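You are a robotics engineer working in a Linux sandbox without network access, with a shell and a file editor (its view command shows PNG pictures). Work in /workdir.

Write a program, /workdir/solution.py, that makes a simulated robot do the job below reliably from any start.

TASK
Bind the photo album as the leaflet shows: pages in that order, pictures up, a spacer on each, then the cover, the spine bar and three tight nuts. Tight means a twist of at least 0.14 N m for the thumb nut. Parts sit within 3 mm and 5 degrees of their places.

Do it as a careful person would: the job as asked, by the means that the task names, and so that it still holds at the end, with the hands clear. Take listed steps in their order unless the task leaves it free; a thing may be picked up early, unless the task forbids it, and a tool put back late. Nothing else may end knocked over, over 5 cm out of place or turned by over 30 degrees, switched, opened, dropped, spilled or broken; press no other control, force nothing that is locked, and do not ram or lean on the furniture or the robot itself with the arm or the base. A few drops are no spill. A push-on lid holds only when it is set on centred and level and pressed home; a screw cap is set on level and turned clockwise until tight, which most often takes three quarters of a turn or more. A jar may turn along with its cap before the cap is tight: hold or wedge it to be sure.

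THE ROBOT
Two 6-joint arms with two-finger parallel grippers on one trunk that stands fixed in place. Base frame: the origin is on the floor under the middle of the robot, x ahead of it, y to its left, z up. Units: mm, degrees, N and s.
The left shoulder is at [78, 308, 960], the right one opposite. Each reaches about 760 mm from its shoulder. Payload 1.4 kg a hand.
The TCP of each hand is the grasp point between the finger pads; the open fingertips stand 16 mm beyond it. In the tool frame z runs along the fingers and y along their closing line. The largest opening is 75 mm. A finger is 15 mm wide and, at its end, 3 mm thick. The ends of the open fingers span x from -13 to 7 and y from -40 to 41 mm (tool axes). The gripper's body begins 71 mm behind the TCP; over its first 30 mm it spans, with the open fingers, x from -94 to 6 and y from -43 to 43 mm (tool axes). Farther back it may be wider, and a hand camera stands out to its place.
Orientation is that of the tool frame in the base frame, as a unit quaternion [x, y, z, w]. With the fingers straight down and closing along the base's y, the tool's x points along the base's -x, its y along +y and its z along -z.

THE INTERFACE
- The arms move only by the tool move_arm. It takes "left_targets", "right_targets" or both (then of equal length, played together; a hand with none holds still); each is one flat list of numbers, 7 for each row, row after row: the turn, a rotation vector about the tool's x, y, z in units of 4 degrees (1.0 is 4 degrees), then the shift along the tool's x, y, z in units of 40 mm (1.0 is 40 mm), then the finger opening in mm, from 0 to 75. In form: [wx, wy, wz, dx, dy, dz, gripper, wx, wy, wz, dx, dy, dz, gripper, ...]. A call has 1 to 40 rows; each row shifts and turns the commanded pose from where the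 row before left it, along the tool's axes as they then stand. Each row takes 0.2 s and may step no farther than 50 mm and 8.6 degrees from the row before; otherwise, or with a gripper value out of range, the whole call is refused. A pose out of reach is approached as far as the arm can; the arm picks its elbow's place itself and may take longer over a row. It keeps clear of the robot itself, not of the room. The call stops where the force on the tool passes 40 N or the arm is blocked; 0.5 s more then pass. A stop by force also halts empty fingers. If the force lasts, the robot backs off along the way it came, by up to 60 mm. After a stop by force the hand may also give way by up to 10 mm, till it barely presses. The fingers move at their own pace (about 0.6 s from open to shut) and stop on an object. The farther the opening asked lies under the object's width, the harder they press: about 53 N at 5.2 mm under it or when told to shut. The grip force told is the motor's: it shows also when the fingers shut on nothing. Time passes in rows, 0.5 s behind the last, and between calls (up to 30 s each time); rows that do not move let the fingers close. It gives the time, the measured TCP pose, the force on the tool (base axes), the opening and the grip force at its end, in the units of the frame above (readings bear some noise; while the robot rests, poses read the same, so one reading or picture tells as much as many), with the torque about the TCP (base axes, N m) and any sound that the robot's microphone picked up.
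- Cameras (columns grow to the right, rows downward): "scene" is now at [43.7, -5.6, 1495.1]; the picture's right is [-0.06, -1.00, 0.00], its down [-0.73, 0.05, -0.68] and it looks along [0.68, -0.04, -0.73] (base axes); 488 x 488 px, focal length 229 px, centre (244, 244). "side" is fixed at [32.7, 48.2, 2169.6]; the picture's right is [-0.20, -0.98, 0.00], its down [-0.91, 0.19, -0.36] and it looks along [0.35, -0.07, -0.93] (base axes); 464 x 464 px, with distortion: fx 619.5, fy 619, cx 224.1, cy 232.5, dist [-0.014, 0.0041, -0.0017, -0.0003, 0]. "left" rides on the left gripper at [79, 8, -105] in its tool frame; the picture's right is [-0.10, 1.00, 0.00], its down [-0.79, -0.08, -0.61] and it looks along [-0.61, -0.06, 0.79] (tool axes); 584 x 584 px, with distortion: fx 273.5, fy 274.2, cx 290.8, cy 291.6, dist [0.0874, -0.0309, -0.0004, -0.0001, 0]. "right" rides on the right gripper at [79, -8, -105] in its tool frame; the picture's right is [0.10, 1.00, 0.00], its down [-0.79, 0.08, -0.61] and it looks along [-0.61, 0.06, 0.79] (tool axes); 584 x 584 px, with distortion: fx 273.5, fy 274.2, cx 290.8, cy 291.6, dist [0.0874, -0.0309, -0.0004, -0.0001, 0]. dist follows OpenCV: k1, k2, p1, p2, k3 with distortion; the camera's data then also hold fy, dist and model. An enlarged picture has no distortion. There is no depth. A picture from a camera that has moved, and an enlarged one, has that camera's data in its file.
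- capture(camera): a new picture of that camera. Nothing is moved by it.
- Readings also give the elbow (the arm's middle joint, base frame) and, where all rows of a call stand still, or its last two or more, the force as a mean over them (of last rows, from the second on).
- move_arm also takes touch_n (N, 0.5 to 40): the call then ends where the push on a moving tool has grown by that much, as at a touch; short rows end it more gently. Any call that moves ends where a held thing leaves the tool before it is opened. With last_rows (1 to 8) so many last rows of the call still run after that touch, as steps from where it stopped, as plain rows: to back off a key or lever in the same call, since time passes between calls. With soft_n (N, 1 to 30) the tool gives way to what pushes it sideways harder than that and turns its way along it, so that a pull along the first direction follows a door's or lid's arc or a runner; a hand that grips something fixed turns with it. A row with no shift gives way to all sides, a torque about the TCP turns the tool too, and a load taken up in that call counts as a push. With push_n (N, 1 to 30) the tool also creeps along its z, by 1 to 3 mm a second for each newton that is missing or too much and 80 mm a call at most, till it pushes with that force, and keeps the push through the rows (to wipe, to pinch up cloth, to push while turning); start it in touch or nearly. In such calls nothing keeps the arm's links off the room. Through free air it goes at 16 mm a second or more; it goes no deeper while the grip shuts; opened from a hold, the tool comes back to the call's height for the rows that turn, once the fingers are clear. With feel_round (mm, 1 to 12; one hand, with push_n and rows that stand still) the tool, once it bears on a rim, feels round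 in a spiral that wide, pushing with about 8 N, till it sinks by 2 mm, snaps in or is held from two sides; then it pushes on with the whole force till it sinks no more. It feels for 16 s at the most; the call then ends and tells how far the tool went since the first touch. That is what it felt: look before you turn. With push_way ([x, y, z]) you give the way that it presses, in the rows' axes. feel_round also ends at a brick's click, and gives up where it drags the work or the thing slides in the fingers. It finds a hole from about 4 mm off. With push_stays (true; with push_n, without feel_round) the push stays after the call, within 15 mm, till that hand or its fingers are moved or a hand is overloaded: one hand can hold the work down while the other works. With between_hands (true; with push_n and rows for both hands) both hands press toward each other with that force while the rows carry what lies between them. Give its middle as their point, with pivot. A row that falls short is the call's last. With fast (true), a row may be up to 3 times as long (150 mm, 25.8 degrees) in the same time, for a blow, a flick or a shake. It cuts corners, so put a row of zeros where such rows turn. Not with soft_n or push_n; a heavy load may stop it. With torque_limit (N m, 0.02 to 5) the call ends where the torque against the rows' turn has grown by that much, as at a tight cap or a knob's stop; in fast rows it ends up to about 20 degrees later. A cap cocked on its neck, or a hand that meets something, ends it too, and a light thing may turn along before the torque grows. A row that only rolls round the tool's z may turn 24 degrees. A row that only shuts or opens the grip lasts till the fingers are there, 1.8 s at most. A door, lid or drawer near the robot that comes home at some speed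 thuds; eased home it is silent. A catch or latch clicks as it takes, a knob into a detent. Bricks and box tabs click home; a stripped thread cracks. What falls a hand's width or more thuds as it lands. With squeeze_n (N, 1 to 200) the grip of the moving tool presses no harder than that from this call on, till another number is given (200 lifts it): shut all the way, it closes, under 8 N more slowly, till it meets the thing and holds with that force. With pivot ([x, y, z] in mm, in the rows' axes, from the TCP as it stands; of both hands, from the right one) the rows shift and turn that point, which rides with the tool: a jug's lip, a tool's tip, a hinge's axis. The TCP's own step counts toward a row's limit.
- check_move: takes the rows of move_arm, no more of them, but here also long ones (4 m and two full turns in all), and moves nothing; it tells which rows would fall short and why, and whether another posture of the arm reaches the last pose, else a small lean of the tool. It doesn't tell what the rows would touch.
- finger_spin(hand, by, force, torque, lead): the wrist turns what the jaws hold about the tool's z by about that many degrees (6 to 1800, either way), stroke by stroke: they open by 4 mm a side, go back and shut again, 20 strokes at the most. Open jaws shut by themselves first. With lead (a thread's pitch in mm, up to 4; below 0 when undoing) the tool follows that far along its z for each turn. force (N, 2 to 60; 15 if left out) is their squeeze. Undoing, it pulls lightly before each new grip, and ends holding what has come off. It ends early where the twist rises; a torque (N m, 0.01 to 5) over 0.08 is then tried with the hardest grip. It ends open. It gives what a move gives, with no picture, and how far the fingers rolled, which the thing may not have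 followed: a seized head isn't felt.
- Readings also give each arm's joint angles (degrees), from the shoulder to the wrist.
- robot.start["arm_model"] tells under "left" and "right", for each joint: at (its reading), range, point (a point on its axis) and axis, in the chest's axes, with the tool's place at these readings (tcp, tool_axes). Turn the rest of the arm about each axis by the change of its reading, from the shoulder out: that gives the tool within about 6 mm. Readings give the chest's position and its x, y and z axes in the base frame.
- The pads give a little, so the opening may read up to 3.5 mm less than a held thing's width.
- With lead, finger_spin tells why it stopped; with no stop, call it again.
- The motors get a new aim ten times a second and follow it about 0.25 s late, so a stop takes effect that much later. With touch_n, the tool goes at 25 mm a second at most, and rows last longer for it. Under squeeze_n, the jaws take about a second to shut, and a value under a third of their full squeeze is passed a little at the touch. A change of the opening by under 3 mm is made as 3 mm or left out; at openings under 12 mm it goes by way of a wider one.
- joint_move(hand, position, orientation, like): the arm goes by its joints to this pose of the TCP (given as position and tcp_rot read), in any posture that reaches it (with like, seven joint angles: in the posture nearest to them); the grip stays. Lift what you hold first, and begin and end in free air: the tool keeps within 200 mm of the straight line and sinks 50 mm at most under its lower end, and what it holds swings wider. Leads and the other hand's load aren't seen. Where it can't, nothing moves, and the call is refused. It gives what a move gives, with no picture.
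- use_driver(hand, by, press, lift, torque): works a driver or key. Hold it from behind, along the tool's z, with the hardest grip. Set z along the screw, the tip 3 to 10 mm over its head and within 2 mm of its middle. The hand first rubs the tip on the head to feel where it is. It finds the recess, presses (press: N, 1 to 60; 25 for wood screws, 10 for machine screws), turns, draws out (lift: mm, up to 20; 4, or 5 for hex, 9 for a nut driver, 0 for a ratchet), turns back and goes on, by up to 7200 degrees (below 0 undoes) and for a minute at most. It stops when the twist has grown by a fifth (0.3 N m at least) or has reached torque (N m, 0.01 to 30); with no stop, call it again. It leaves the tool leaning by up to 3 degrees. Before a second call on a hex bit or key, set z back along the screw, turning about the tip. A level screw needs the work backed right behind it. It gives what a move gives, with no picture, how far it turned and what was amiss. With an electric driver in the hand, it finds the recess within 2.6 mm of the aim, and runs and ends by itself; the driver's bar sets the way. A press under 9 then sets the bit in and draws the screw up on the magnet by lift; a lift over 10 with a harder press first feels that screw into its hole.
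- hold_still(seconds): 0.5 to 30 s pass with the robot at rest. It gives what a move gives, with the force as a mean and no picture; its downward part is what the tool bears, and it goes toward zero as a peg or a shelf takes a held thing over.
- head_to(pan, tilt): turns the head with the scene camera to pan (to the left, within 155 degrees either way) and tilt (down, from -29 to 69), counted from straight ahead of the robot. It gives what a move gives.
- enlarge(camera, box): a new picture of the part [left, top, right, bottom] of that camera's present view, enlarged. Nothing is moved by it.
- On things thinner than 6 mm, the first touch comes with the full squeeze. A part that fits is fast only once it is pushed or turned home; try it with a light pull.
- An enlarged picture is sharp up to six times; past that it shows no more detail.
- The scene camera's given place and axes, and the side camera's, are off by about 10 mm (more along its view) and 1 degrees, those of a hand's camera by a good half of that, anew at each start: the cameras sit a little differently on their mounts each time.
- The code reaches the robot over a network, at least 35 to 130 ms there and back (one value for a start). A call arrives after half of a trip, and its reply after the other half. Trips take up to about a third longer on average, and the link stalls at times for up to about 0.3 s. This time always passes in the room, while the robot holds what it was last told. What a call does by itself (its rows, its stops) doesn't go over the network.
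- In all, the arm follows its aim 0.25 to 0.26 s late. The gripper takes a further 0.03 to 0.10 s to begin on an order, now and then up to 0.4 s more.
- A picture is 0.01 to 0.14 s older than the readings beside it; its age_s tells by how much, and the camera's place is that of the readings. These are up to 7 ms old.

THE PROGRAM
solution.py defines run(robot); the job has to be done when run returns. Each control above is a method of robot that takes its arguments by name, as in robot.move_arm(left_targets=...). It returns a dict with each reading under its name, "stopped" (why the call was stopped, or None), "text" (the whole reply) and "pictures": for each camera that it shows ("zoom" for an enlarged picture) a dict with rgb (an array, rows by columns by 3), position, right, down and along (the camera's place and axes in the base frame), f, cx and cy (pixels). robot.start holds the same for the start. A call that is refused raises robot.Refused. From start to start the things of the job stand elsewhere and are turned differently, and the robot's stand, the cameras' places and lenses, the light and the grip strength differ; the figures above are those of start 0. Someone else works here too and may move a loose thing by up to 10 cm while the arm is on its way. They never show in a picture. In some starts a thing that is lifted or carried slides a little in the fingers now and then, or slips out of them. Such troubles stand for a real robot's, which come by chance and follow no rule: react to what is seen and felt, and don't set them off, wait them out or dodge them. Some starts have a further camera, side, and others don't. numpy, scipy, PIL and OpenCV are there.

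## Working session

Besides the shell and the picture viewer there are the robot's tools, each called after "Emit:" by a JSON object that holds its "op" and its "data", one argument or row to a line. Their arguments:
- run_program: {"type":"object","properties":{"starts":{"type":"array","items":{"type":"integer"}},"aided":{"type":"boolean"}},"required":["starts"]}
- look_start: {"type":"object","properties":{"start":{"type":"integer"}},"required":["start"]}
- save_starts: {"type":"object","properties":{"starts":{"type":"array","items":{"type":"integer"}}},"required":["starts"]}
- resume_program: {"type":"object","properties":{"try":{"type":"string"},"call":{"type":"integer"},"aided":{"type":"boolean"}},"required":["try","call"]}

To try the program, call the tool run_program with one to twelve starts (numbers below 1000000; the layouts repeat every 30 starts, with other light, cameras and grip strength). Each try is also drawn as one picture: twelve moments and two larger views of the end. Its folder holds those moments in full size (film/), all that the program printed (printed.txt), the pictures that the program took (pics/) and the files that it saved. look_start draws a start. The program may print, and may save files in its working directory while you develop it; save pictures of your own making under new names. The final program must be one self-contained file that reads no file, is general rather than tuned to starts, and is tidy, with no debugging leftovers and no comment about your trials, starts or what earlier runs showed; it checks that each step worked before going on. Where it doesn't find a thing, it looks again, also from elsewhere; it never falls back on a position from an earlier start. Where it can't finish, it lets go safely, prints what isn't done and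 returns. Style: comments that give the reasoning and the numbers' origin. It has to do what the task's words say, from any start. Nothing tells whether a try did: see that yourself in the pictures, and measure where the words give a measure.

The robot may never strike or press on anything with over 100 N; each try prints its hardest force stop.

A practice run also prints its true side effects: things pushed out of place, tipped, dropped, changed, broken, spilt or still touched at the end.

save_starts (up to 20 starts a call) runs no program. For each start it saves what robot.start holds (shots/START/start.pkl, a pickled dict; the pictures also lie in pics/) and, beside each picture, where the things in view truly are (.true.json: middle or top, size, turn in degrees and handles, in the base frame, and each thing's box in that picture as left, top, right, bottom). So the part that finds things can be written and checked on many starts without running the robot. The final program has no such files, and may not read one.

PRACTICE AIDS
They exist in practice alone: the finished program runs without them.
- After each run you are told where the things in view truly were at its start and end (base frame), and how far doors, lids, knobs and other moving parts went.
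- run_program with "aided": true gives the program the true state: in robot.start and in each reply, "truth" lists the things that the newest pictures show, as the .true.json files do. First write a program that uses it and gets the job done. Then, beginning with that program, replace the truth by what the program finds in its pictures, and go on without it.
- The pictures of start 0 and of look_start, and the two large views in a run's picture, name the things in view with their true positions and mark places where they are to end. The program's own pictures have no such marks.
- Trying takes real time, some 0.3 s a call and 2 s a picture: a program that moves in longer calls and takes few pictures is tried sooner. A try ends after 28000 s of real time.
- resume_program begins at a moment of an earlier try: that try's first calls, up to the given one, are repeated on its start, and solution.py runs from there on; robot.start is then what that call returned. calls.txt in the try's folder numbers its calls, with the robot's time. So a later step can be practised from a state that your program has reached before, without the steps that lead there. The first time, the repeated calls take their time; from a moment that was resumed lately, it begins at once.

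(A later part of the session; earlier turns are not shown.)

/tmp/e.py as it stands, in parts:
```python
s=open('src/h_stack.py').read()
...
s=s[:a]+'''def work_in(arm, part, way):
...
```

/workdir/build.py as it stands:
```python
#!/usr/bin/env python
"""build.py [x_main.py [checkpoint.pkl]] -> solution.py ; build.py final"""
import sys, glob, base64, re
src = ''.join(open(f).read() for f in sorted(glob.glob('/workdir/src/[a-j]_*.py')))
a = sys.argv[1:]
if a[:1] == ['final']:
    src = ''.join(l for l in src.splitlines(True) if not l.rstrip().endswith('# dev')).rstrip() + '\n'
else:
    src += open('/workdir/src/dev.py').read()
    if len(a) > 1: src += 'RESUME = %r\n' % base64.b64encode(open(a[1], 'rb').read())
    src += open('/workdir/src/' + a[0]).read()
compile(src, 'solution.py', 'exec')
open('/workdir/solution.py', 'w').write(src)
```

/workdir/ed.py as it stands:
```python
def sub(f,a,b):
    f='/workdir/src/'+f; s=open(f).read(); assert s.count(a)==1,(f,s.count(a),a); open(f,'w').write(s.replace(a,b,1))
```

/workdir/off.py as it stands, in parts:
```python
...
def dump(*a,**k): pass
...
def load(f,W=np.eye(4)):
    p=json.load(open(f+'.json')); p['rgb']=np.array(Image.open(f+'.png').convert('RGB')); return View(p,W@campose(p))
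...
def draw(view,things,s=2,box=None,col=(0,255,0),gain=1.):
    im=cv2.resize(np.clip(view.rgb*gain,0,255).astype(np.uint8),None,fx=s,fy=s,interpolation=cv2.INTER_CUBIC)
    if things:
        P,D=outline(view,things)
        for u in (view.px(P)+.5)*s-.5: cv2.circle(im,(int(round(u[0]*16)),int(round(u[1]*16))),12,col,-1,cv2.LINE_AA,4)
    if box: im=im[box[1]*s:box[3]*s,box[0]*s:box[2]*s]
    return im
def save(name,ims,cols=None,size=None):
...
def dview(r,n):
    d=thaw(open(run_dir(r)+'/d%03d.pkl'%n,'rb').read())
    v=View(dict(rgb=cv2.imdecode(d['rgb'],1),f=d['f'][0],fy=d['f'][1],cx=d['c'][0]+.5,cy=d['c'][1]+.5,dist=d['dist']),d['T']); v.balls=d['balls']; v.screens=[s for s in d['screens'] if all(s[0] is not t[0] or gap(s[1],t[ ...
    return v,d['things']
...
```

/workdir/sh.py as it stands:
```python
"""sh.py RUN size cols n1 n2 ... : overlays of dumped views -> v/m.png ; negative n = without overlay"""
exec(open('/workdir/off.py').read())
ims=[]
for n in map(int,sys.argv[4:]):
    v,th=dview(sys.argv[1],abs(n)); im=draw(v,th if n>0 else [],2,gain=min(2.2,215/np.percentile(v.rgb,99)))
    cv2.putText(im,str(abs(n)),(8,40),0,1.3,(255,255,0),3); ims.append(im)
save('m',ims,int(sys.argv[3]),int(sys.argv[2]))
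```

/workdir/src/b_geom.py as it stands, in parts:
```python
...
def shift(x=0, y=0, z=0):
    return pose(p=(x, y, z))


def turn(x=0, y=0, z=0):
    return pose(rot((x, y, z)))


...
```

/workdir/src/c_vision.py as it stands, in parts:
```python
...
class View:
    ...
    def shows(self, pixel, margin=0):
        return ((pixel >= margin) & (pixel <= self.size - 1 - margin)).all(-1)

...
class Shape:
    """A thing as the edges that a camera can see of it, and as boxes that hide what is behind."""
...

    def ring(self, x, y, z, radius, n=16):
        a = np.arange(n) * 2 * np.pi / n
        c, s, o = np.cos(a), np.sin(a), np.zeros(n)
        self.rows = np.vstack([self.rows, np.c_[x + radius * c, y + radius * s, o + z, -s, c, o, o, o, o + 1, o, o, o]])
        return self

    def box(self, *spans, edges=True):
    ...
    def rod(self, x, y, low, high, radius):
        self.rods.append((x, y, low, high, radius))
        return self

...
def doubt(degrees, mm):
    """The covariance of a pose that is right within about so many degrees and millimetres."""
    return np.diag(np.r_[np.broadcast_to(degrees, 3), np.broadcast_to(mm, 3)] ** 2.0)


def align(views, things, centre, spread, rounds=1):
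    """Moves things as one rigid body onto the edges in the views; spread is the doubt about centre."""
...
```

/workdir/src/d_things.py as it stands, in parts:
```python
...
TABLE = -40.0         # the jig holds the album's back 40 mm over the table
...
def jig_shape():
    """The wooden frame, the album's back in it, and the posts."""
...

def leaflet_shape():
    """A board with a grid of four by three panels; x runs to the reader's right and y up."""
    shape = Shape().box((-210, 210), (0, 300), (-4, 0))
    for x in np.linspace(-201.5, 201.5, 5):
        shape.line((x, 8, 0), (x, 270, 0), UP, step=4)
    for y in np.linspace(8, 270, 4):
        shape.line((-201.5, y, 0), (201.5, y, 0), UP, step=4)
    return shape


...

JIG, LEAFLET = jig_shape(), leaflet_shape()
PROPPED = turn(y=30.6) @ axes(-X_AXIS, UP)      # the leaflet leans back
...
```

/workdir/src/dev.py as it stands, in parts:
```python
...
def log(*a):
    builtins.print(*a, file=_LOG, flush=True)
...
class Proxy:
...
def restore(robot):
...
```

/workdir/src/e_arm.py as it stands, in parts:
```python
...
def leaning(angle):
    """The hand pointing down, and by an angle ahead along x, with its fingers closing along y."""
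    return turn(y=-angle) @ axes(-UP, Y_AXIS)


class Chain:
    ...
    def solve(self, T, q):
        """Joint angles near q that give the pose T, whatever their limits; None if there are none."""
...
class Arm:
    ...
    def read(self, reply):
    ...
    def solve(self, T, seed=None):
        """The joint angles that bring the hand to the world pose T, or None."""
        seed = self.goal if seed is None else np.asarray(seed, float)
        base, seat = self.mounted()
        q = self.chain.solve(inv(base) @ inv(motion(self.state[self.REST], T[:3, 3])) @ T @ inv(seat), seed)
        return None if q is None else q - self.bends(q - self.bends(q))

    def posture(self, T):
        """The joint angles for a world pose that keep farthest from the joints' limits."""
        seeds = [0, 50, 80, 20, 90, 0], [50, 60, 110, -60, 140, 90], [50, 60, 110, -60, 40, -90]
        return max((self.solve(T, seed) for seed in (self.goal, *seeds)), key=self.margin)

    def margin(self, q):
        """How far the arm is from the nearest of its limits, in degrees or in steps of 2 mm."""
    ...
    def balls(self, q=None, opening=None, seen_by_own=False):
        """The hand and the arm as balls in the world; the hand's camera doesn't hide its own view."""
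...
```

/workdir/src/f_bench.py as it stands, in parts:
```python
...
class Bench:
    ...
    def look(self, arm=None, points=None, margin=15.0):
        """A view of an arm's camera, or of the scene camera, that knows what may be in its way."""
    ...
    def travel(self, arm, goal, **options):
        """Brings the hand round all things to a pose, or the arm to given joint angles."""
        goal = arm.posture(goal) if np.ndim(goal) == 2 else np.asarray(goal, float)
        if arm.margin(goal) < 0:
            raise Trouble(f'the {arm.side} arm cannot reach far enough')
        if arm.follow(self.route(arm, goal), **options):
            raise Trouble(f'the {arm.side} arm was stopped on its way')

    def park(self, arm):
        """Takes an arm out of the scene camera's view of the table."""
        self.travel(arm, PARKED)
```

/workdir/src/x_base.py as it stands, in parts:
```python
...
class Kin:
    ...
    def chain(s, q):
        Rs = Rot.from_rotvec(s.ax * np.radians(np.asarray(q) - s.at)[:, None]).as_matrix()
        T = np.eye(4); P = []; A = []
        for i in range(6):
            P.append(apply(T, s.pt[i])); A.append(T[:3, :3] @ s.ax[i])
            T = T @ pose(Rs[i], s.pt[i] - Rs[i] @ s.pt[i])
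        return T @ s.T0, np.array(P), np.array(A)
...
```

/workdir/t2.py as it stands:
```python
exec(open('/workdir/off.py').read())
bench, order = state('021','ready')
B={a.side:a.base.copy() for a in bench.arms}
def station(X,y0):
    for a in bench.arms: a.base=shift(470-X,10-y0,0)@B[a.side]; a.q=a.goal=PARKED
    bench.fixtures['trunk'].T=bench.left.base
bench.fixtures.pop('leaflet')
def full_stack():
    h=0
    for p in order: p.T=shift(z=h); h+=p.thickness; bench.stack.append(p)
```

```bash
cd /workdir; cat > t.py <<'EOF'
exec(open('/workdir/t2.py').read())
full_stack(); bench.fixtures.pop('rack')
for X,y0 in ((520,-40),(520,60),(520,110),(470,10),(470,110),(420,-90),(420,10),(420,60)):
  station(X,y0)
  for py in (-58,0,58):
    out=[]
    for arm in bench.arms:
        for L in (25,33,40):
            def H(psi): return shift(0,py,52)@turn(z=psi)@leaning(L)@shift(0,0,-8)
            p0=-35*arm.sign; q0=arm.posture(H(p0)); ends=[]
            if arm.margin(q0)<3 or q0[2]<42: out.append('%s%d: -'%(arm.side[0],L)); continue
            for d in (-5,5):
                q=q0; psi=p0
                while abs(psi)<150:
                    q=arm.solve(H(psi+d),q)
                    if arm.margin(q)<3 or q[2]<42: break
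                    psi+=d
                ends.append(psi)
            out.append('%s%d: %d..%d j3 %d'%(arm.side[0],L,*ends,q0[2]))
    print(X,y0,py,' | '.join('%-20s'%o for o in out))
EOF
time python t.py 2>&1 | sed 's/np.float64//g'
```

```text
520 -40 -58 l25: -               | l33: -               | l40: -               | r25: -15..60 j3 52   | r33: -35..75 j3 71   | r40: -40..85 j3 83  
520 -40 0 l25: -               | l33: -               | l40: -55..-10 j3 51  | r25: -               | r33: -15..65 j3 60   | r40: -25..80 j3 75  
520 -40 58 l25: -               | l33: -55..-5 j3 50   | l40: -75..15 j3 68   | r25: -               | r33: 30..35 j3 42    | r40: -5..70 j3 62   
520 60 -58 l25: -               | l33: -45..-15 j3 45  | l40: -70..10 j3 64   | r25: -               | r33: 10..50 j3 48    | r40: -10..70 j3 66  
520 60 0 l25: -               | l33: -70..15 j3 61   | l40: -80..30 j3 75   | r25: -               | r33: -               | r40: 20..50 j3 48   
520 60 58 l25: -60..20 j3 53   | l33: -75..35 j3 71   | l40: -85..45 j3 83   | r25: -               | r33: -               | r40: -              
520 110 -58 l25: -               | l33: -65..15 j3 60   | l40: -80..25 j3 74   | r25: -               | r33: -               | r40: 10..55 j3 51   
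520 110 0 l25: -55..15 j3 51   | l33: -75..35 j3 70   | l40: -80..40 j3 82   | r25: -               | r33: -               | r40: -              
520 110 58 l25: -70..40 j3 60   | l33: -80..50 j3 76   | l40: -85..55 j3 87   | r25: -               | r33: -               | r40: -              
470 10 -58 l25: -               | l33: -70..-5 j3 55   | l40: -85..10 j3 71   | r25: -35..90 j3 66   | r33: -40..100 j3 82  | r40: -45..100 j3 93 
470 10 0 l25: -70..5 j3 53    | l33: -90..25 j3 72   | l40: -95..30 j3 84   | r25: 5..65 j3 50     | r33: -20..85 j3 70   | r40: -25..95 j3 83  
470 10 58 l25: -90..40 j3 68   | l33: -100..45 j3 83  | l40: -100..45 j3 94  | r25: -               | r33: 15..65 j3 51    | r40: -5..85 j3 68   
470 110 -58 l25: -85..30 j3 64   | l33: -95..40 j3 80   | l40: -100..40 j3 91  | r25: -               | r33: 0..75 j3 57     | r40: -10..85 j3 73  
470 110 0 l25: -105..60 j3 75  | l33: -105..60 j3 89  | l40: -105..60 j3 99  | r25: -               | r33: -               | r40: 15..70 j3 53   
470 110 58 l25: -115..80 j3 82  | l33: -105..75 j3 94  | l40: -105..70 j3 103 | r25: -               | r33: -               | r40: -              
420 -90 -58 l25: -               | l33: -               | l40: -75..-20 j3 54  | r25: -85..125 j3 98  | r33: -80..120 j3 109 | r40: -75..120 j3 118
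420 -90 0 l25: -               | l33: -85..0 j3 61    | l40: -95..10 j3 75   | r25: -80..135 j3 92  | r33: -75..130 j3 103 | r40: -70..125 j3 112
420 -90 58 l25: -95..15 j3 62   | l33: -105..25 j3 79  | l40: -110..30 j3 90  | r25: -60..125 j3 82  | r33: -55..120 j3 94  | r40: -55..120 j3 104
420 10 -58 l25: -85..5 j3 57    | l33: -100..20 j3 74  | l40: -105..25 j3 86  | r25: -65..130 j3 85  | r33: -60..125 j3 97  | r40: -60..120 j3 107
420 10 0 l25: -110..40 j3 74  | l33: -115..45 j3 88  | l40: -115..45 j3 99  | r25: -35..110 j3 72  | r33: -40..110 j3 86  | r40: -40..115 j3 97 
420 10 58 l25: -135..75 j3 86  | l33: -125..65 j3 98  | l40: -120..60 j3 108 | r25: 5..80 j3 53     | r33: -15..95 j3 72   | r40: -20..105 j3 84 
420 60 -58 l25: -110..35 j3 72  | l33: -110..40 j3 87  | l40: -115..40 j3 97  | r25: -40..110 j3 74  | r33: -40..115 j3 88  | r40: -40..115 j3 98 
420 60 0 l25: -130..70 j3 85  | l33: -125..65 j3 97  | l40: -120..60 j3 107 | r25: 0..85 j3 56     | r33: -15..100 j3 74  | r40: -25..105 j3 86 
420 60 58 l25: -130..85 j3 93  | l33: -125..80 j3 105 | l40: -120..75 j3 114 | r25: -               | r33: 15..75 j3 53    | r40: 0..90 j3 69    
real	0m3.489s
user	0m3.619s
sys	0m0.064s
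```

```bash
cd /workdir; cat > src/x4.py <<'EOF'
def run(robot):
    robot = Proxy(robot)
    try:
        bench, order = restore(robot)
        arm = bench.left
        N = shift(-216, 91, TABLE)
        G = turn(z=-20) @ leaning(40) @ shift(0, 0, -8)
        arm.grip = 40
        for d in ((0, 0, 60), (-15, 5, 30)):
            bench.travel(arm, shift(*d) @ N @ shift(z=10) @ G)
            dump('nut', bench.look(arm, N[:3, 3] + (0, 0, 7), margin=20))
            dump('nut', bench.look(arm))
        bench.travel(arm, shift(-25, 8, 85) @ G)
        dump('post', bench.look(arm, (0, 0, 45), margin=20))
        bench.park(arm)
        for p in ((-216, 91, -33), (-160, -7, -33), (0, 0, 40)):
            dump('scene', bench.look(points=p, margin=30))
        log(robot.last.get('truth'))
    except Exception:
        log(traceback.format_exc())
EOF
python build.py x4.py runs/021_start6/cp_ready.pkl
```

```text
(no output)
```

Emit:
{"op": "resume_program", "data": {
  "try": "021_start6",
  "call": 44,
  "aided": true
}}

```text
start 6: the program ran to its end; ended at 59 s after 0 calls; force stops 0; side effects: none; picture: runs/024_start6/film.png
truly, at the start (base frame, mm): purple album page middle [470.0, -245.0, 824.0], turned 90.0 degrees; spacer strip middle [480.0, 173.0, 756.0], turned -90.0 degrees; blue album page middle [470.0, -347.0, 824.0], turned 90.0 degrees; spacer strip middle [480.0, 217.0, 756.0], turned -90.0 degrees; green album page middle [470.0, -177.0, 824.0], turned 90.0 degrees; spacer strip middle [480.0, 261.0, 756.0], turned -90.0 degrees; yellow album page middle [470.0, -313.0, 824.0], turned 90.0 degrees; spacer strip middle [480.0, 305.0, 756.0], turned -90.0 degrees; orange album page middle [470.0, -381.0, 824.0],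 turned 90.0 degrees; spacer strip middle [480.0, 349.0, 756.0], turned -90.0 degrees; red album page middle [470.0, -211.0, 824.0], turned 90.0 degrees; spacer strip middle [480.0, 393.0, 756.0], turned -90.0 degrees; album front cover middle [470.0, -280.0, 818.0], turned 90.0 degrees; spine bar middle [480.0, 437.0, 758.0], turned -90.0 degrees; thumb nut middle [328.0, 101.0, 747.0], turned 76.0 degrees; thumb nut middle [384.0, 3.0, 747.0], turned 29.0 degrees
truly, at the end (base frame, mm): purple album page middle [470.0, -245.0, 824.0], turned 90.0 degrees; spacer strip middle [480.0, 173.0, 756.0], turned -90.0 degrees; blue album page middle [470.0, -347.0, 824.0], turned 90.0 degrees; spacer strip middle [480.0, 217.0, 756.0], turned -90.0 degrees; green album page middle [470.0, -177.0, 824.0], turned 90.0 degrees; spacer strip middle [480.0, 261.0, 756.0], turned -90.0 degrees; yellow album page middle [470.0, -313.0, 824.0], turned 90.0 degrees; spacer strip middle [480.0, 305.0, 756.0], turned -90.0 degrees; orange album page middle [470.0, -381.0, 824.0], turned 90.0 degrees; spacer strip middle [480.0, 349.0, 756.0], turned -90.0 degrees; red album page middle [470.0, -211.0, 824.0], turned 90.0 degrees; spacer strip middle [480.0, 393.0, 756.0], turned -90.0 degrees; album front cover middle [470.0, -280.0, 818.0], turned 90.0 degrees; spine bar middle [480.0, 437.0, 758.0], turned -90.0 degrees; thumb nut middle [328.0, 101.0, 747.0], turned 76.0 degrees; thumb nut middle [384.0, 3.0, 747.0], turned 29.0 degrees
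```

```bash
cd /workdir; ./lg | cut -c1-900; python sh.py 024 520 3 -1 -2 -3 -5 -6 -8
```

```text
/workdir/runs/024_start6

Traceback (most recent call last):
  File "solution.py", line 1333, in run
    bench.travel(arm, shift(*d) @ N @ shift(z=10) @ G)
    ~~~~~~~~~~~~^^^^^^^^^^^^^^^^^^^^^^^^^^^^^^^^^^^^^^
  File "solution.py", line 918, in travel
    raise Trouble(f'the {arm.side} arm cannot reach far enough')
<run_path>.Trouble: the left arm cannot reach far enough
Traceback (most recent call last):
  File "/workdir/sh.py", line 5, in <module>
    v,th=dview(sys.argv[1],abs(n)); im=draw(v,th if n>0 else [],2,gain=min(2.2,215/np.percentile(v.rgb,99)))
         ~~~~~^^^^^^^^^^^^^^^^^^^^
  File "<string>", line 39, in dview
FileNotFoundError: [Errno 2] No such file or directory: '/workdir/runs/024_start6/d001.pkl'
```

View /workdir/v/m.png

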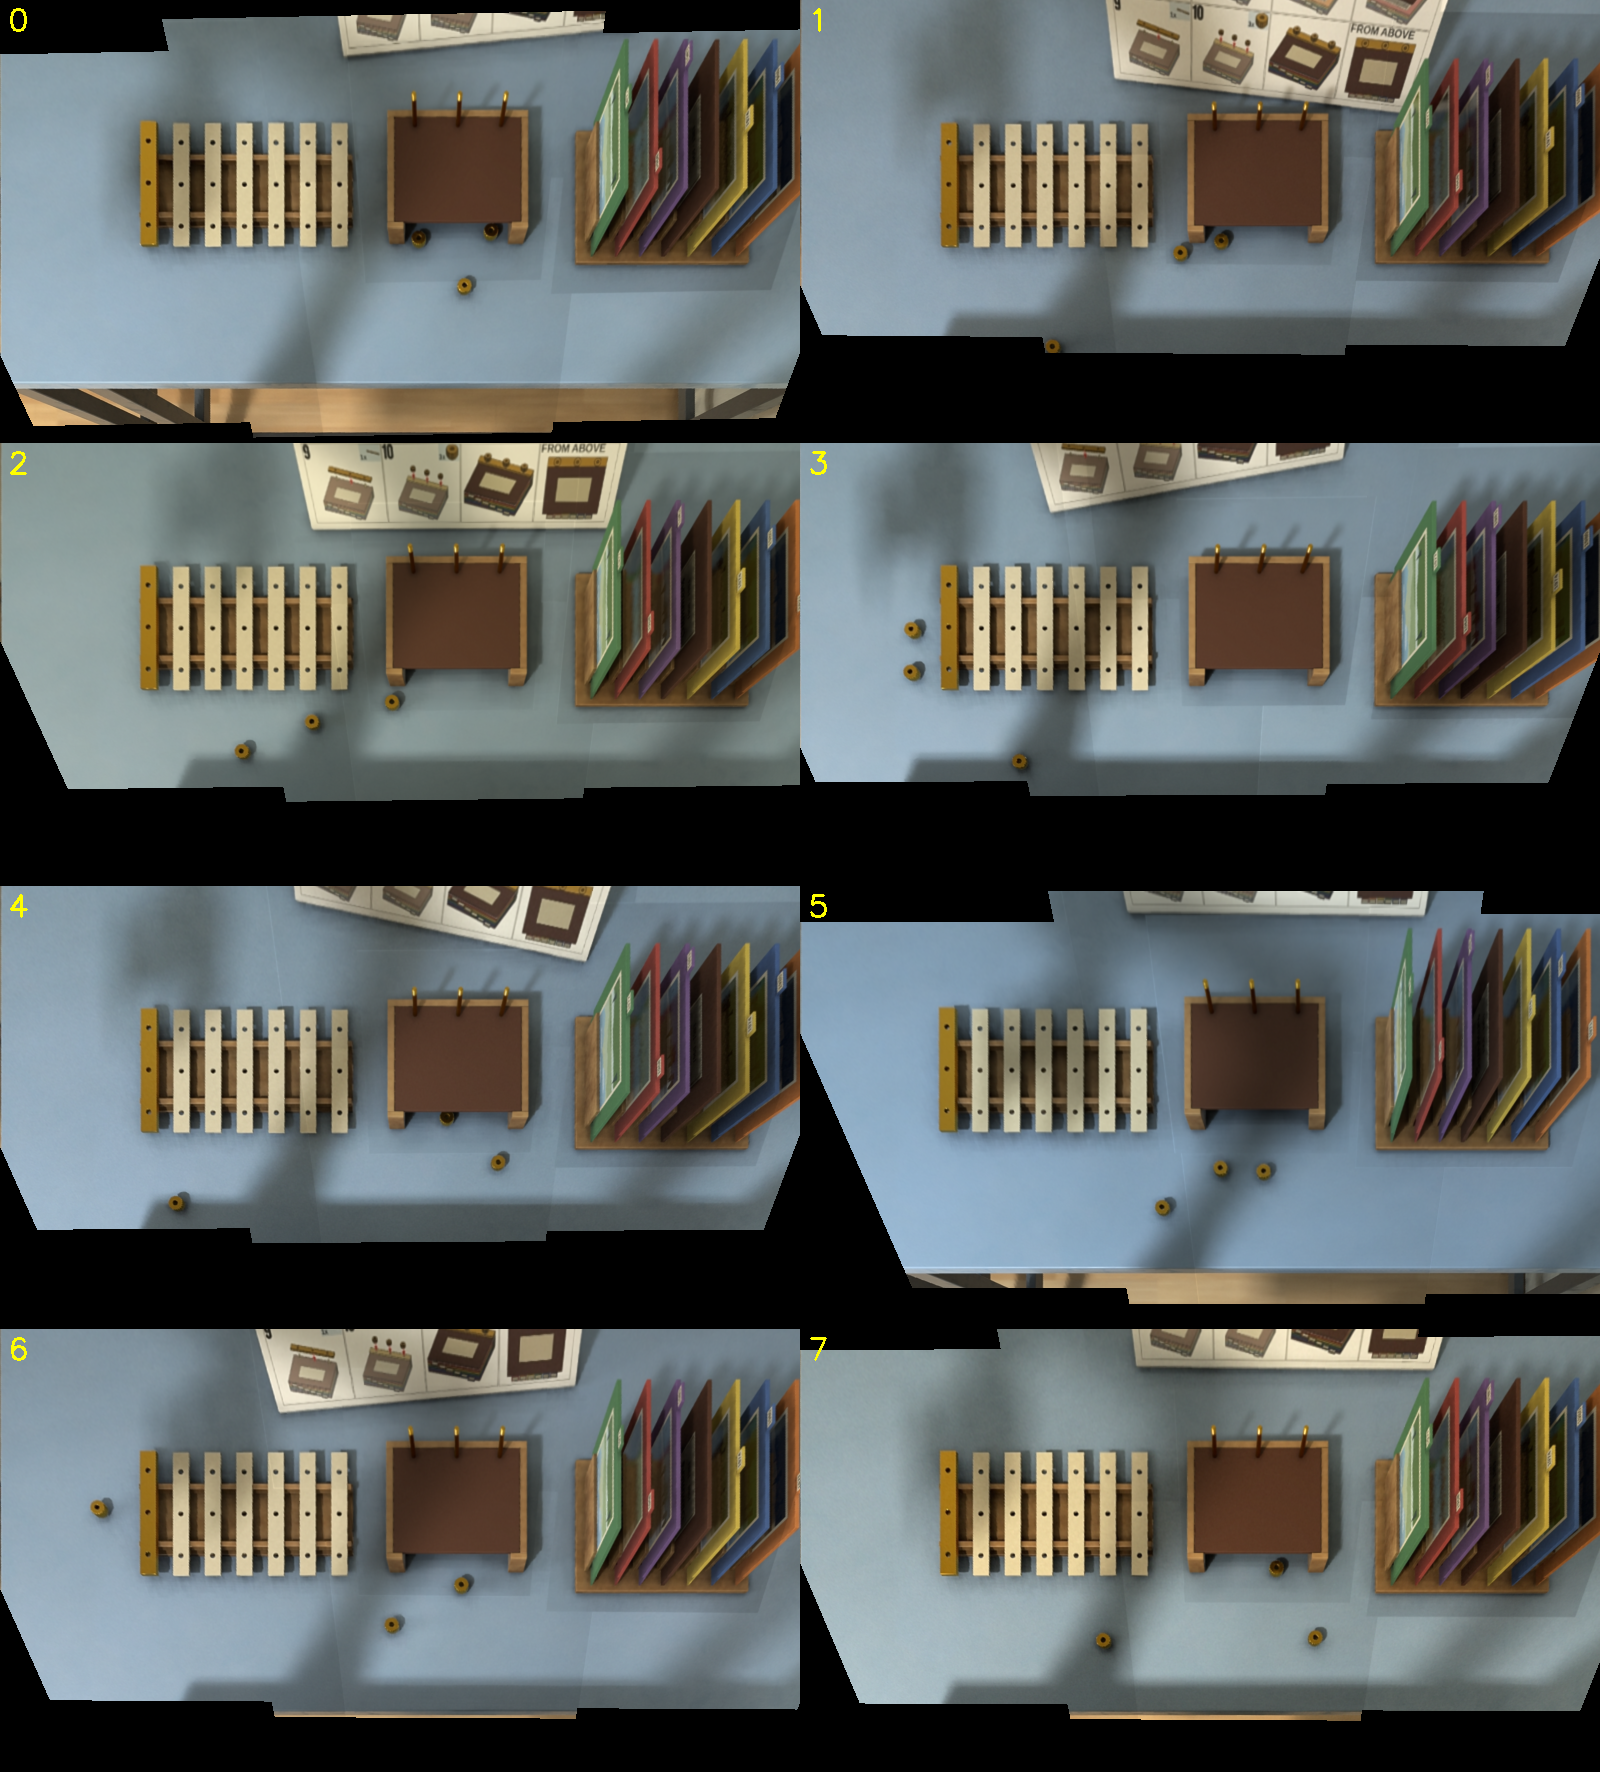

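```bash
cd /workdir; cat > t.py <<'EOF'
exec(open('/workdir/t2.py').read())
station(470,10); arm=bench.left
print('for each base x,y: leans feasible (any heading) with margin>=5 and j3 in 45..138; ')
for bx in (200,240,280,320,360,400,450,500,550,610):
    row=[]
    for by in (-140,-50,40,130,220,310,400,490,630):
        ok=[]
        for L in (0,20,40):
            hs=[]
            for psi in range(-150,151,30):
                H=shift(bx-544,by-10,-30)@turn(z=psi)@leaning(L)@shift(0,0,-8)
                q=arm.posture(H)
                if arm.margin(q)>=5 and 45<q[2]<138: hs.append(psi)
            ok.append('%d'%len(hs) if L<40 else ','.join(str(h//30) for h in hs))
        row.append('%-20s'%'/'.join(ok))
    print(bx,*row)
EOF
time python t.py 2>&1 | sed 's/np.float64//g'
```

```text
for each base x,y: leans feasible (any heading) with margin>=5 and j3 in 45..138; 
200 0/0/                 0/0/                 0/0/                 0/0/                 0/0/                 0/0/                 0/0/                 0/0/                 0/0/                
240 0/1/-5,-4,-3         1/1/-5,-4,-3         1/1/-5,-4            1/0/                 0/0/                 0/0/                 0/0/                 1/0/                 1/1/4,5             
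280 1/4/-5,-4,-3         5/4/-5,-4,-3,-2      6/4/-4               6/2/-4               2/0/                 0/0/                 2/0/                 6/3/4                6/4/3,4,5           
320 2/6/-4,-3,-2         8/6/-5,-4,-3,-2      8/7/-4,-3            8/6/-4               6/1/2                5/0/3                7/2/-2               8/6/4                8/6/2,3,4,5         
360 1/5/-4,-3,-2,-1,0    8/7/-4,-3,-2,-1,0,1  8/8/-4,-3,-2,-1,0,1  8/7/-4,-3,1,2        8/7/-3,2             8/4/-3,3             8/8/-2,3             8/7/-2,-1,3,4        8/8/-1,0,1,2,3,4    
400 0/2/-4,-3,-2,-1,0    5/8/-4,-3,-2,-1,0,1  8/7/-4,-3,-2,-1,0,1  8/7/-4,-3,-2,0,1,2   8/8/-3,2             8/7/-3,-2,2,3        8/8/-2,-1,3          7/7/-2,-1,0,2,3,4    8/8/-1,0,1,2,3,4    
450 0/0/-3,-2,-1,0       2/6/-4,-3,-2,-1,0,1  8/7/-4,-3,-2,-1,0,1,2 8/7/-4,-3,-2,-1,0,1,2 8/8/-3,-2,-1,0,1,2   8/7/-3,-2,-1,1,2,3   8/8/-2,-1,0,1,2,3    8/7/-2,-1,0,1,2,3,4  4/7/-1,0,1,2,3,4    
500 0/0/-2,-1            0/2/-3,-2,-1,0       2/7/-4,-3,-2,-1,0,1  8/7/-4,-3,-2,-1,0,1,2 8/8/-3,-2,-1,0,1,2   7/7/-3,-2,-1,0,1,2,3 8/8/-2,-1,0,1,2,3    8/7/-2,-1,0,1,2,3,4  0/4/-1,0,1,2,3      
550 0/0/                 0/0/-2,-1,0          0/3/-3,-2,-1,0,1     2/6/-3,-2,-1,0,1,2   5/7/-3,-2,-1,0,1,2   4/7/-3,-2,-1,0,1,2,3 4/8/-2,-1,0,1,2,3    2/6/-2,-1,0,1,2,3    0/0/0,1,2,3         
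610 0/0/                 0/0/                 0/0/-2,-1,0          0/0/-2,-1,0,1        0/3/-2,-1,0,1,2      0/3/-2,-1,0,1,2      0/3/-2,-1,0,1,2      0/0/-1,0,1,2         0/0/1               
real	0m26.941s
user	0m27.057s
sys	0m0.064s
```

```bash
cd /workdir; cat > t.py <<'EOF'
exec(open('/workdir/t2.py').read())
station(470,10); print(bench.left.chain.low,bench.left.chain.high, bench.left.base[:3,3])
N=pickle.load(open('nuts_true.pkl','rb'))
pts=sorted({(x+s[0]+74,y+s[1]) for n,(s,l) in N.items() if n<30 for x,y in l})
print(pts[:22])
for bx,by in pts[:12]+[(204,230),(215,150),(215,400),(215,0)]:
    res=[]
    for arm in bench.arms:
        for L in (0,10,20,30,40):
            for psi in range(-180,180,30):
                H=shift(bx-544,by-10,-30)@turn(z=psi)@leaning(L)@shift(0,0,-8)
                q=arm.posture(H); m=arm.margin(q)
                if m>0: res.append((round(min(m,(150-q[2]),q[2]-25)),arm.side[0],L,psi,*[int(v) for v in q[:4]]))
    print(bx,by,sorted(res,reverse=True)[:3])
EOF
time python t.py 2>&1 | sed 's/np.float64//g'
```

```text
[-148.  -88.   20.  -88.    2. -118.] [173. 118. 175.  88. 178. 118.] [-545.74   -1.24 -769.67]
[(204, 292), (247, 243), (248, 252), (249, 408), (254, -5), (259, 287), (262, 13), (266, 46), (271, 2), (271, 128), (276, 264), (296, 311), (302, 213), (305, -98), (305, 436), (307, 175), (308, -55), (310, -122), (316, 38), (325, 4), (328, 101), (328, 233)]
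204 292 [(5, 'r', 40, 120, 72, 69, 49, 25), (-11, 'l', 30, 90, 24, 6, 160, 22), (-14, 'l', 30, -90, -15, 3, 164, 17)]
247 243 [(22, 'r', 40, 90, 69, 54, 82, 0), (21, 'r', 30, 90, 70, 60, 64, 20), (20, 'r', 40, 120, 65, 61, 65, 21)]
248 252 [(22, 'r', 40, 90, 69, 55, 78, 1), (22, 'r', 30, 90, 70, 62, 60, 22), (21, 'r', 40, 120, 66, 63, 61, 23)]
249 408 [(5, 'l', 0, 90, -39, 17, 144, 15), (5, 'l', 0, 60, -35, 19, 141, 16), (3, 'l', 30, 120, -16, 15, 147, 21)]
254 -5 [(26, 'l', 20, -90, 58, 29, 121, 7), (25, 'l', 10, -90, 60, 34, 111, 21), (25, 'l', 0, -90, 62, 41, 99, 35)]
259 287 [(28, 'r', 40, 90, 70, 64, 61, 10), (7, 'r', 40, 120, 66, 77, 32, 37), (4, 'r', 30, 90, 71, 78, 29, 38)]
262 13 [(29, 'r', 20, 90, 57, 29, 120, 7), (29, 'l', 10, -90, 58, 33, 114, 20), (29, 'l', 0, -90, 60, 39, 103, 33)]
266 46 [(31, 'r', 20, 90, 59, 34, 112, 10), (31, 'l', 0, -90, 57, 35, 111, 29), (30, 'r', 10, 90, 61, 40, 100, 25)]
271 2 [(34, 'l', 10, -90, 57, 35, 110, 22), (33, 'l', 0, -90, 60, 42, 98, 35), (32, 'r', 10, 90, 58, 34, 111, 20)]
271 128 [(35, 'r', 40, 90, 60, 38, 113, -13), (34, 'r', 30, 90, 62, 41, 101, 3), (33, 'r', 20, 90, 64, 46, 88, 20)]
276 264 [(36, 'r', 40, 90, 67, 60, 68, 6), (21, 'r', 30, 90, 68, 69, 45, 30), (20, 'r', 40, 120, 64, 71, 45, 32)]
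296 311 [(13, 'l', 0, 30, -6, 21, 136, 18), (13, 'l', 0, -30, 3, 21, 136, 18), (10, 'r', 40, 60, 71, 75, 38, 20)]
204 230 [(5, 'r', 40, 120, 69, 54, 79, 11), (1, 'r', 40, 150, 68, 70, 44, 52), (-7, 'l', 0, -90, 42, 7, 157, 11)]
215 150 [(8, 'r', 40, 120, 64, 42, 103, 2), (6, 'r', 40, 90, 69, 38, 114, -16), (6, 'l', 0, -90, 54, 18, 141, 16)]
215 400 [(-1, 'l', 40, 120, -8, 17, 151, 25), (-2, 'l', 0, 90, -44, 12, 151, 13), (-8, 'l', 10, 90, -37, 6, 158, 6)]
215 0 [(9, 'l', 30, -90, 60, 22, 138, -11), (7, 'r', 40, 120, 52, 24, 136, -4), (7, 'l', 20, -90, 63, 25, 128, 4)]
real	0m19.077s
user	0m19.225s
sys	0m0.048s
```

```bash
cd /workdir; rm v/m.png; sed -i 's/G = turn(z=-20) @ leaning(40)/G = turn(z=-105) @ leaning(40)/; s/((0, 0, 60), (-15, 5, 30))/((0, 0, 50), (0, 25, 25))/; s/shift(-25, 8, 85) @ G/shift(-15, 8, 80) @ turn(z=-30) @ leaning(40)/' src/x4.py; python build.py x4.py runs/021_start6/cp_ready.pkl
```

```text
(no output)
```

Emit:
{"op": "resume_program", "data": {
  "try": "021_start6",
  "call": 44,
  "aided": true
}}

```text
start 6: the program ran to its end; ended at 83 s after 17 calls; force stops 0; side effects: none; picture: runs/025_start6/film.png
truly, at the start (base frame, mm): purple album page middle [470.0, -245.0, 824.0], turned 90.0 degrees; spacer strip middle [480.0, 173.0, 756.0], turned -90.0 degrees; blue album page middle [470.0, -347.0, 824.0], turned 90.0 degrees; spacer strip middle [480.0, 217.0, 756.0], turned -90.0 degrees; green album page middle [470.0, -177.0, 824.0], turned 90.0 degrees; spacer strip middle [480.0, 261.0, 756.0], turned -90.0 degrees; yellow album page middle [470.0, -313.0, 824.0], turned 90.0 degrees; spacer strip middle [480.0, 305.0, 756.0], turned -90.0 degrees; orange album page middle [470.0, -381.0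, 824.0], turned 90.0 degrees; spacer strip middle [480.0, 349.0, 756.0], turned -90.0 degrees; red album page middle [470.0, -211.0, 824.0], turned 90.0 degrees; spacer strip middle [480.0, 393.0, 756.0], turned -90.0 degrees; album front cover middle [470.0, -280.0, 818.0], turned 90.0 degrees; spine bar middle [480.0, 437.0, 758.0], turned -90.0 degrees; thumb nut middle [328.0, 101.0, 747.0], turned 76.0 degrees; thumb nut middle [384.0, 3.0, 747.0], turned 29.0 degrees
truly, at the end (base frame, mm): purple album page middle [470.0, -245.0, 824.0], turned 90.0 degrees; spacer strip middle [480.0, 173.0, 756.0], turned -90.0 degrees; blue album page middle [470.0, -347.0, 824.0], turned 90.0 degrees; spacer strip middle [480.0, 217.0, 756.0], turned -90.0 degrees; green album page middle [470.0, -177.0, 824.0], turned 90.0 degrees; spacer strip middle [480.0, 261.0, 756.0], turned -90.0 degrees; yellow album page middle [470.0, -313.0, 824.0], turned 90.0 degrees; spacer strip middle [480.0, 305.0, 756.0], turned -90.0 degrees; orange album page middle [470.0, -381.0, 824.0], turned 90.0 degrees; spacer strip middle [480.0, 349.0, 756.0], turned -90.0 degrees; red album page middle [470.0, -211.0, 824.0], turned 90.0 degrees; spacer strip middle [480.0, 393.0, 756.0], turned -90.0 degrees; album front cover middle [470.0, -280.0, 818.0], turned 90.0 degrees; spine bar middle [480.0, 437.0, 758.0], turned -90.0 degrees; thumb nut middle [328.0, 101.0, 747.0], turned 76.0 degrees; thumb nut middle [384.0, 3.0, 747.0], turned 29.0 degrees
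```

```bash
cd /workdir; ./lg | cut -c1-600; python sh.py 025 450 3 -1 -2 -3 -5 -6 -8
```

```text
/workdir/runs/025_start6
 #1 #2 #3 #4 #5 #6 #7 #8
[{'name': 'purple album page', 'centre': [470.0, -245.0, 824.0], 'size': [153.0, 170.0, 5.0], 'yaw': 90.0, 'tilt': 91, 'foot_top_z': [748.0, 901.0]}, {'name': 'spacer strip', 'centre': [480.0, 173.0, 756.0], 'size': [22.0, 170.0, 3.0], 'yaw': -90.0, 'tilt': 0, 'foot_top_z': [755.0, 758.0]}, {'name': 'blue album page', 'centre': [470.0, -347.0, 824.0], 'size': [153.0, 170.0, 5.0], 'yaw': 90.0, 'tilt': 91, 'foot_top_z': [748.0, 901.0]}, {'name': 'spacer strip', 'centre': [480.0, 217.0, 756.0], 'size': [22.0, 170.0, 3.0], 'yaw': -90.0, 'tilt': 0, 'foot_top_z': [755.0, 758.0]}, {'name': 'green alb
```

View /workdir/v/m.png

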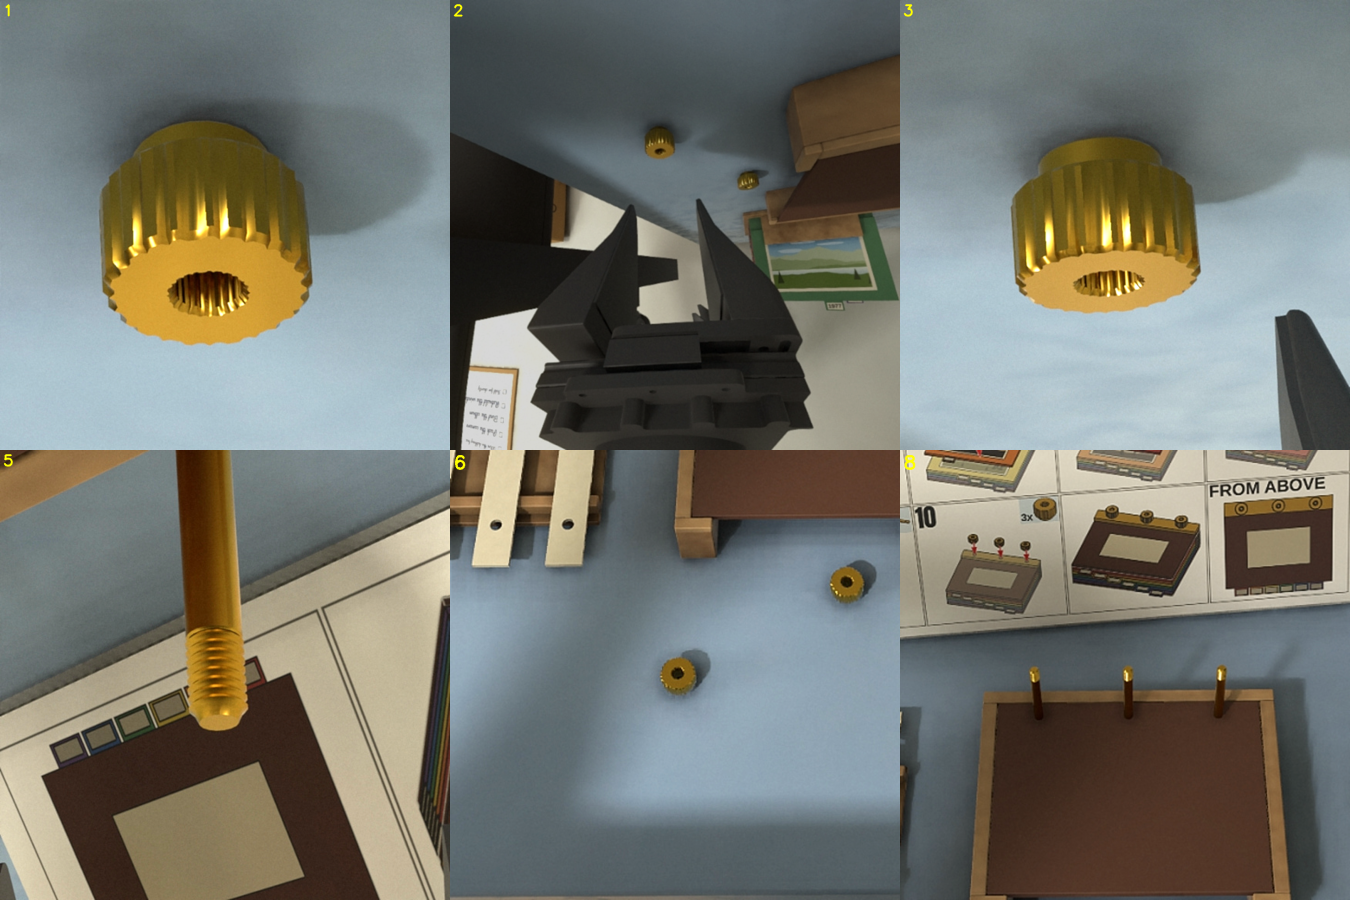

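```bash
cd /workdir; cat > /tmp/e.py <<'EOF'
from ed import sub
sub('c_vision.py', '''    def ring(self, x, y, z, radius, n=16):
        a = np.arange(n) * 2 * np.pi / n
        c, s, o = np.cos(a), np.sin(a), np.zeros(n)
        self.rows = np.vstack([self.rows, np.c_[x + radius * c, y + radius * s, o + z, -s, c, o, o, o, o + 1, o, o, o]])
        return self
''', '''    def ring(self, x, y, z, radius, n=16, lower=False):
        """A circle on a level face, or the lower rim of a cylinder, of which only the near half shows."""
        a = np.arange(n) * 2 * np.pi / n
        out = np.c_[np.cos(a), np.sin(a), np.zeros(n)]
        face = out if lower else np.tile([0, 0, 1.0], (n, 1))
        self.rows = np.vstack([self.rows, np.c_[(x, y, z) + radius * out, np.cross([0, 0, 1], out), face, 0 * out]])
        return self
''')
sub('d_things.py', '''def leaflet_shape():''', '''def nut_shape():
    """A knurled head on a narrower collar."""
    shape = Shape().box((-7, 7), (-7, 7), (0, 14), edges=False).rod(0, 0, 4, 14, 9.9)
    shape.ring(0, 0, 14, 9.7, n=48).ring(0, 0, 14, 3.8, n=20)
    return shape.ring(0, 0, 4, 9.8, n=48, lower=True)


def leaflet_shape():''')
sub('d_things.py', 'JIG, LEAFLET = jig_shape(), leaflet_shape()', 'JIG, LEAFLET, NUT = jig_shape(), leaflet_shape(), nut_shape()')
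EOF
python /tmp/e.py; cat > t.py <<'EOF'
exec(open('/workdir/off.py').read())
ims=[]
for n in (1,3,6):
    v,_=dview('025',n); v.screens=[]; v.balls=v.balls[:0]
    T=shift(-216,91,TABLE); fit=align([v],[(NUT,T)],T[:3,3],doubt((.1,.1,.01),(5,5,2)),rounds=3)
    print(fit.quality,(fit.move@T)[:3,3],np.diag(fit.spread)**.5); ims.append(draw(v,[(NUT,fit.move@T)],2,box=(100,100,460,480)))
save('m',ims,3,500)
EOF
python t.py
```

```text
0.550869124774001 [-219.24   88.67  -41.73] [0.1  0.1  0.01 0.3  0.74 0.52]
0.6149090503022918 [-219.24   88.97  -41.64] [0.1  0.1  0.01 0.35 1.02 0.44]
0.4377939246477731 [-216.36   90.17  -40.1 ] [0.1  0.1  0.01 0.83 0.36 1.96]
```

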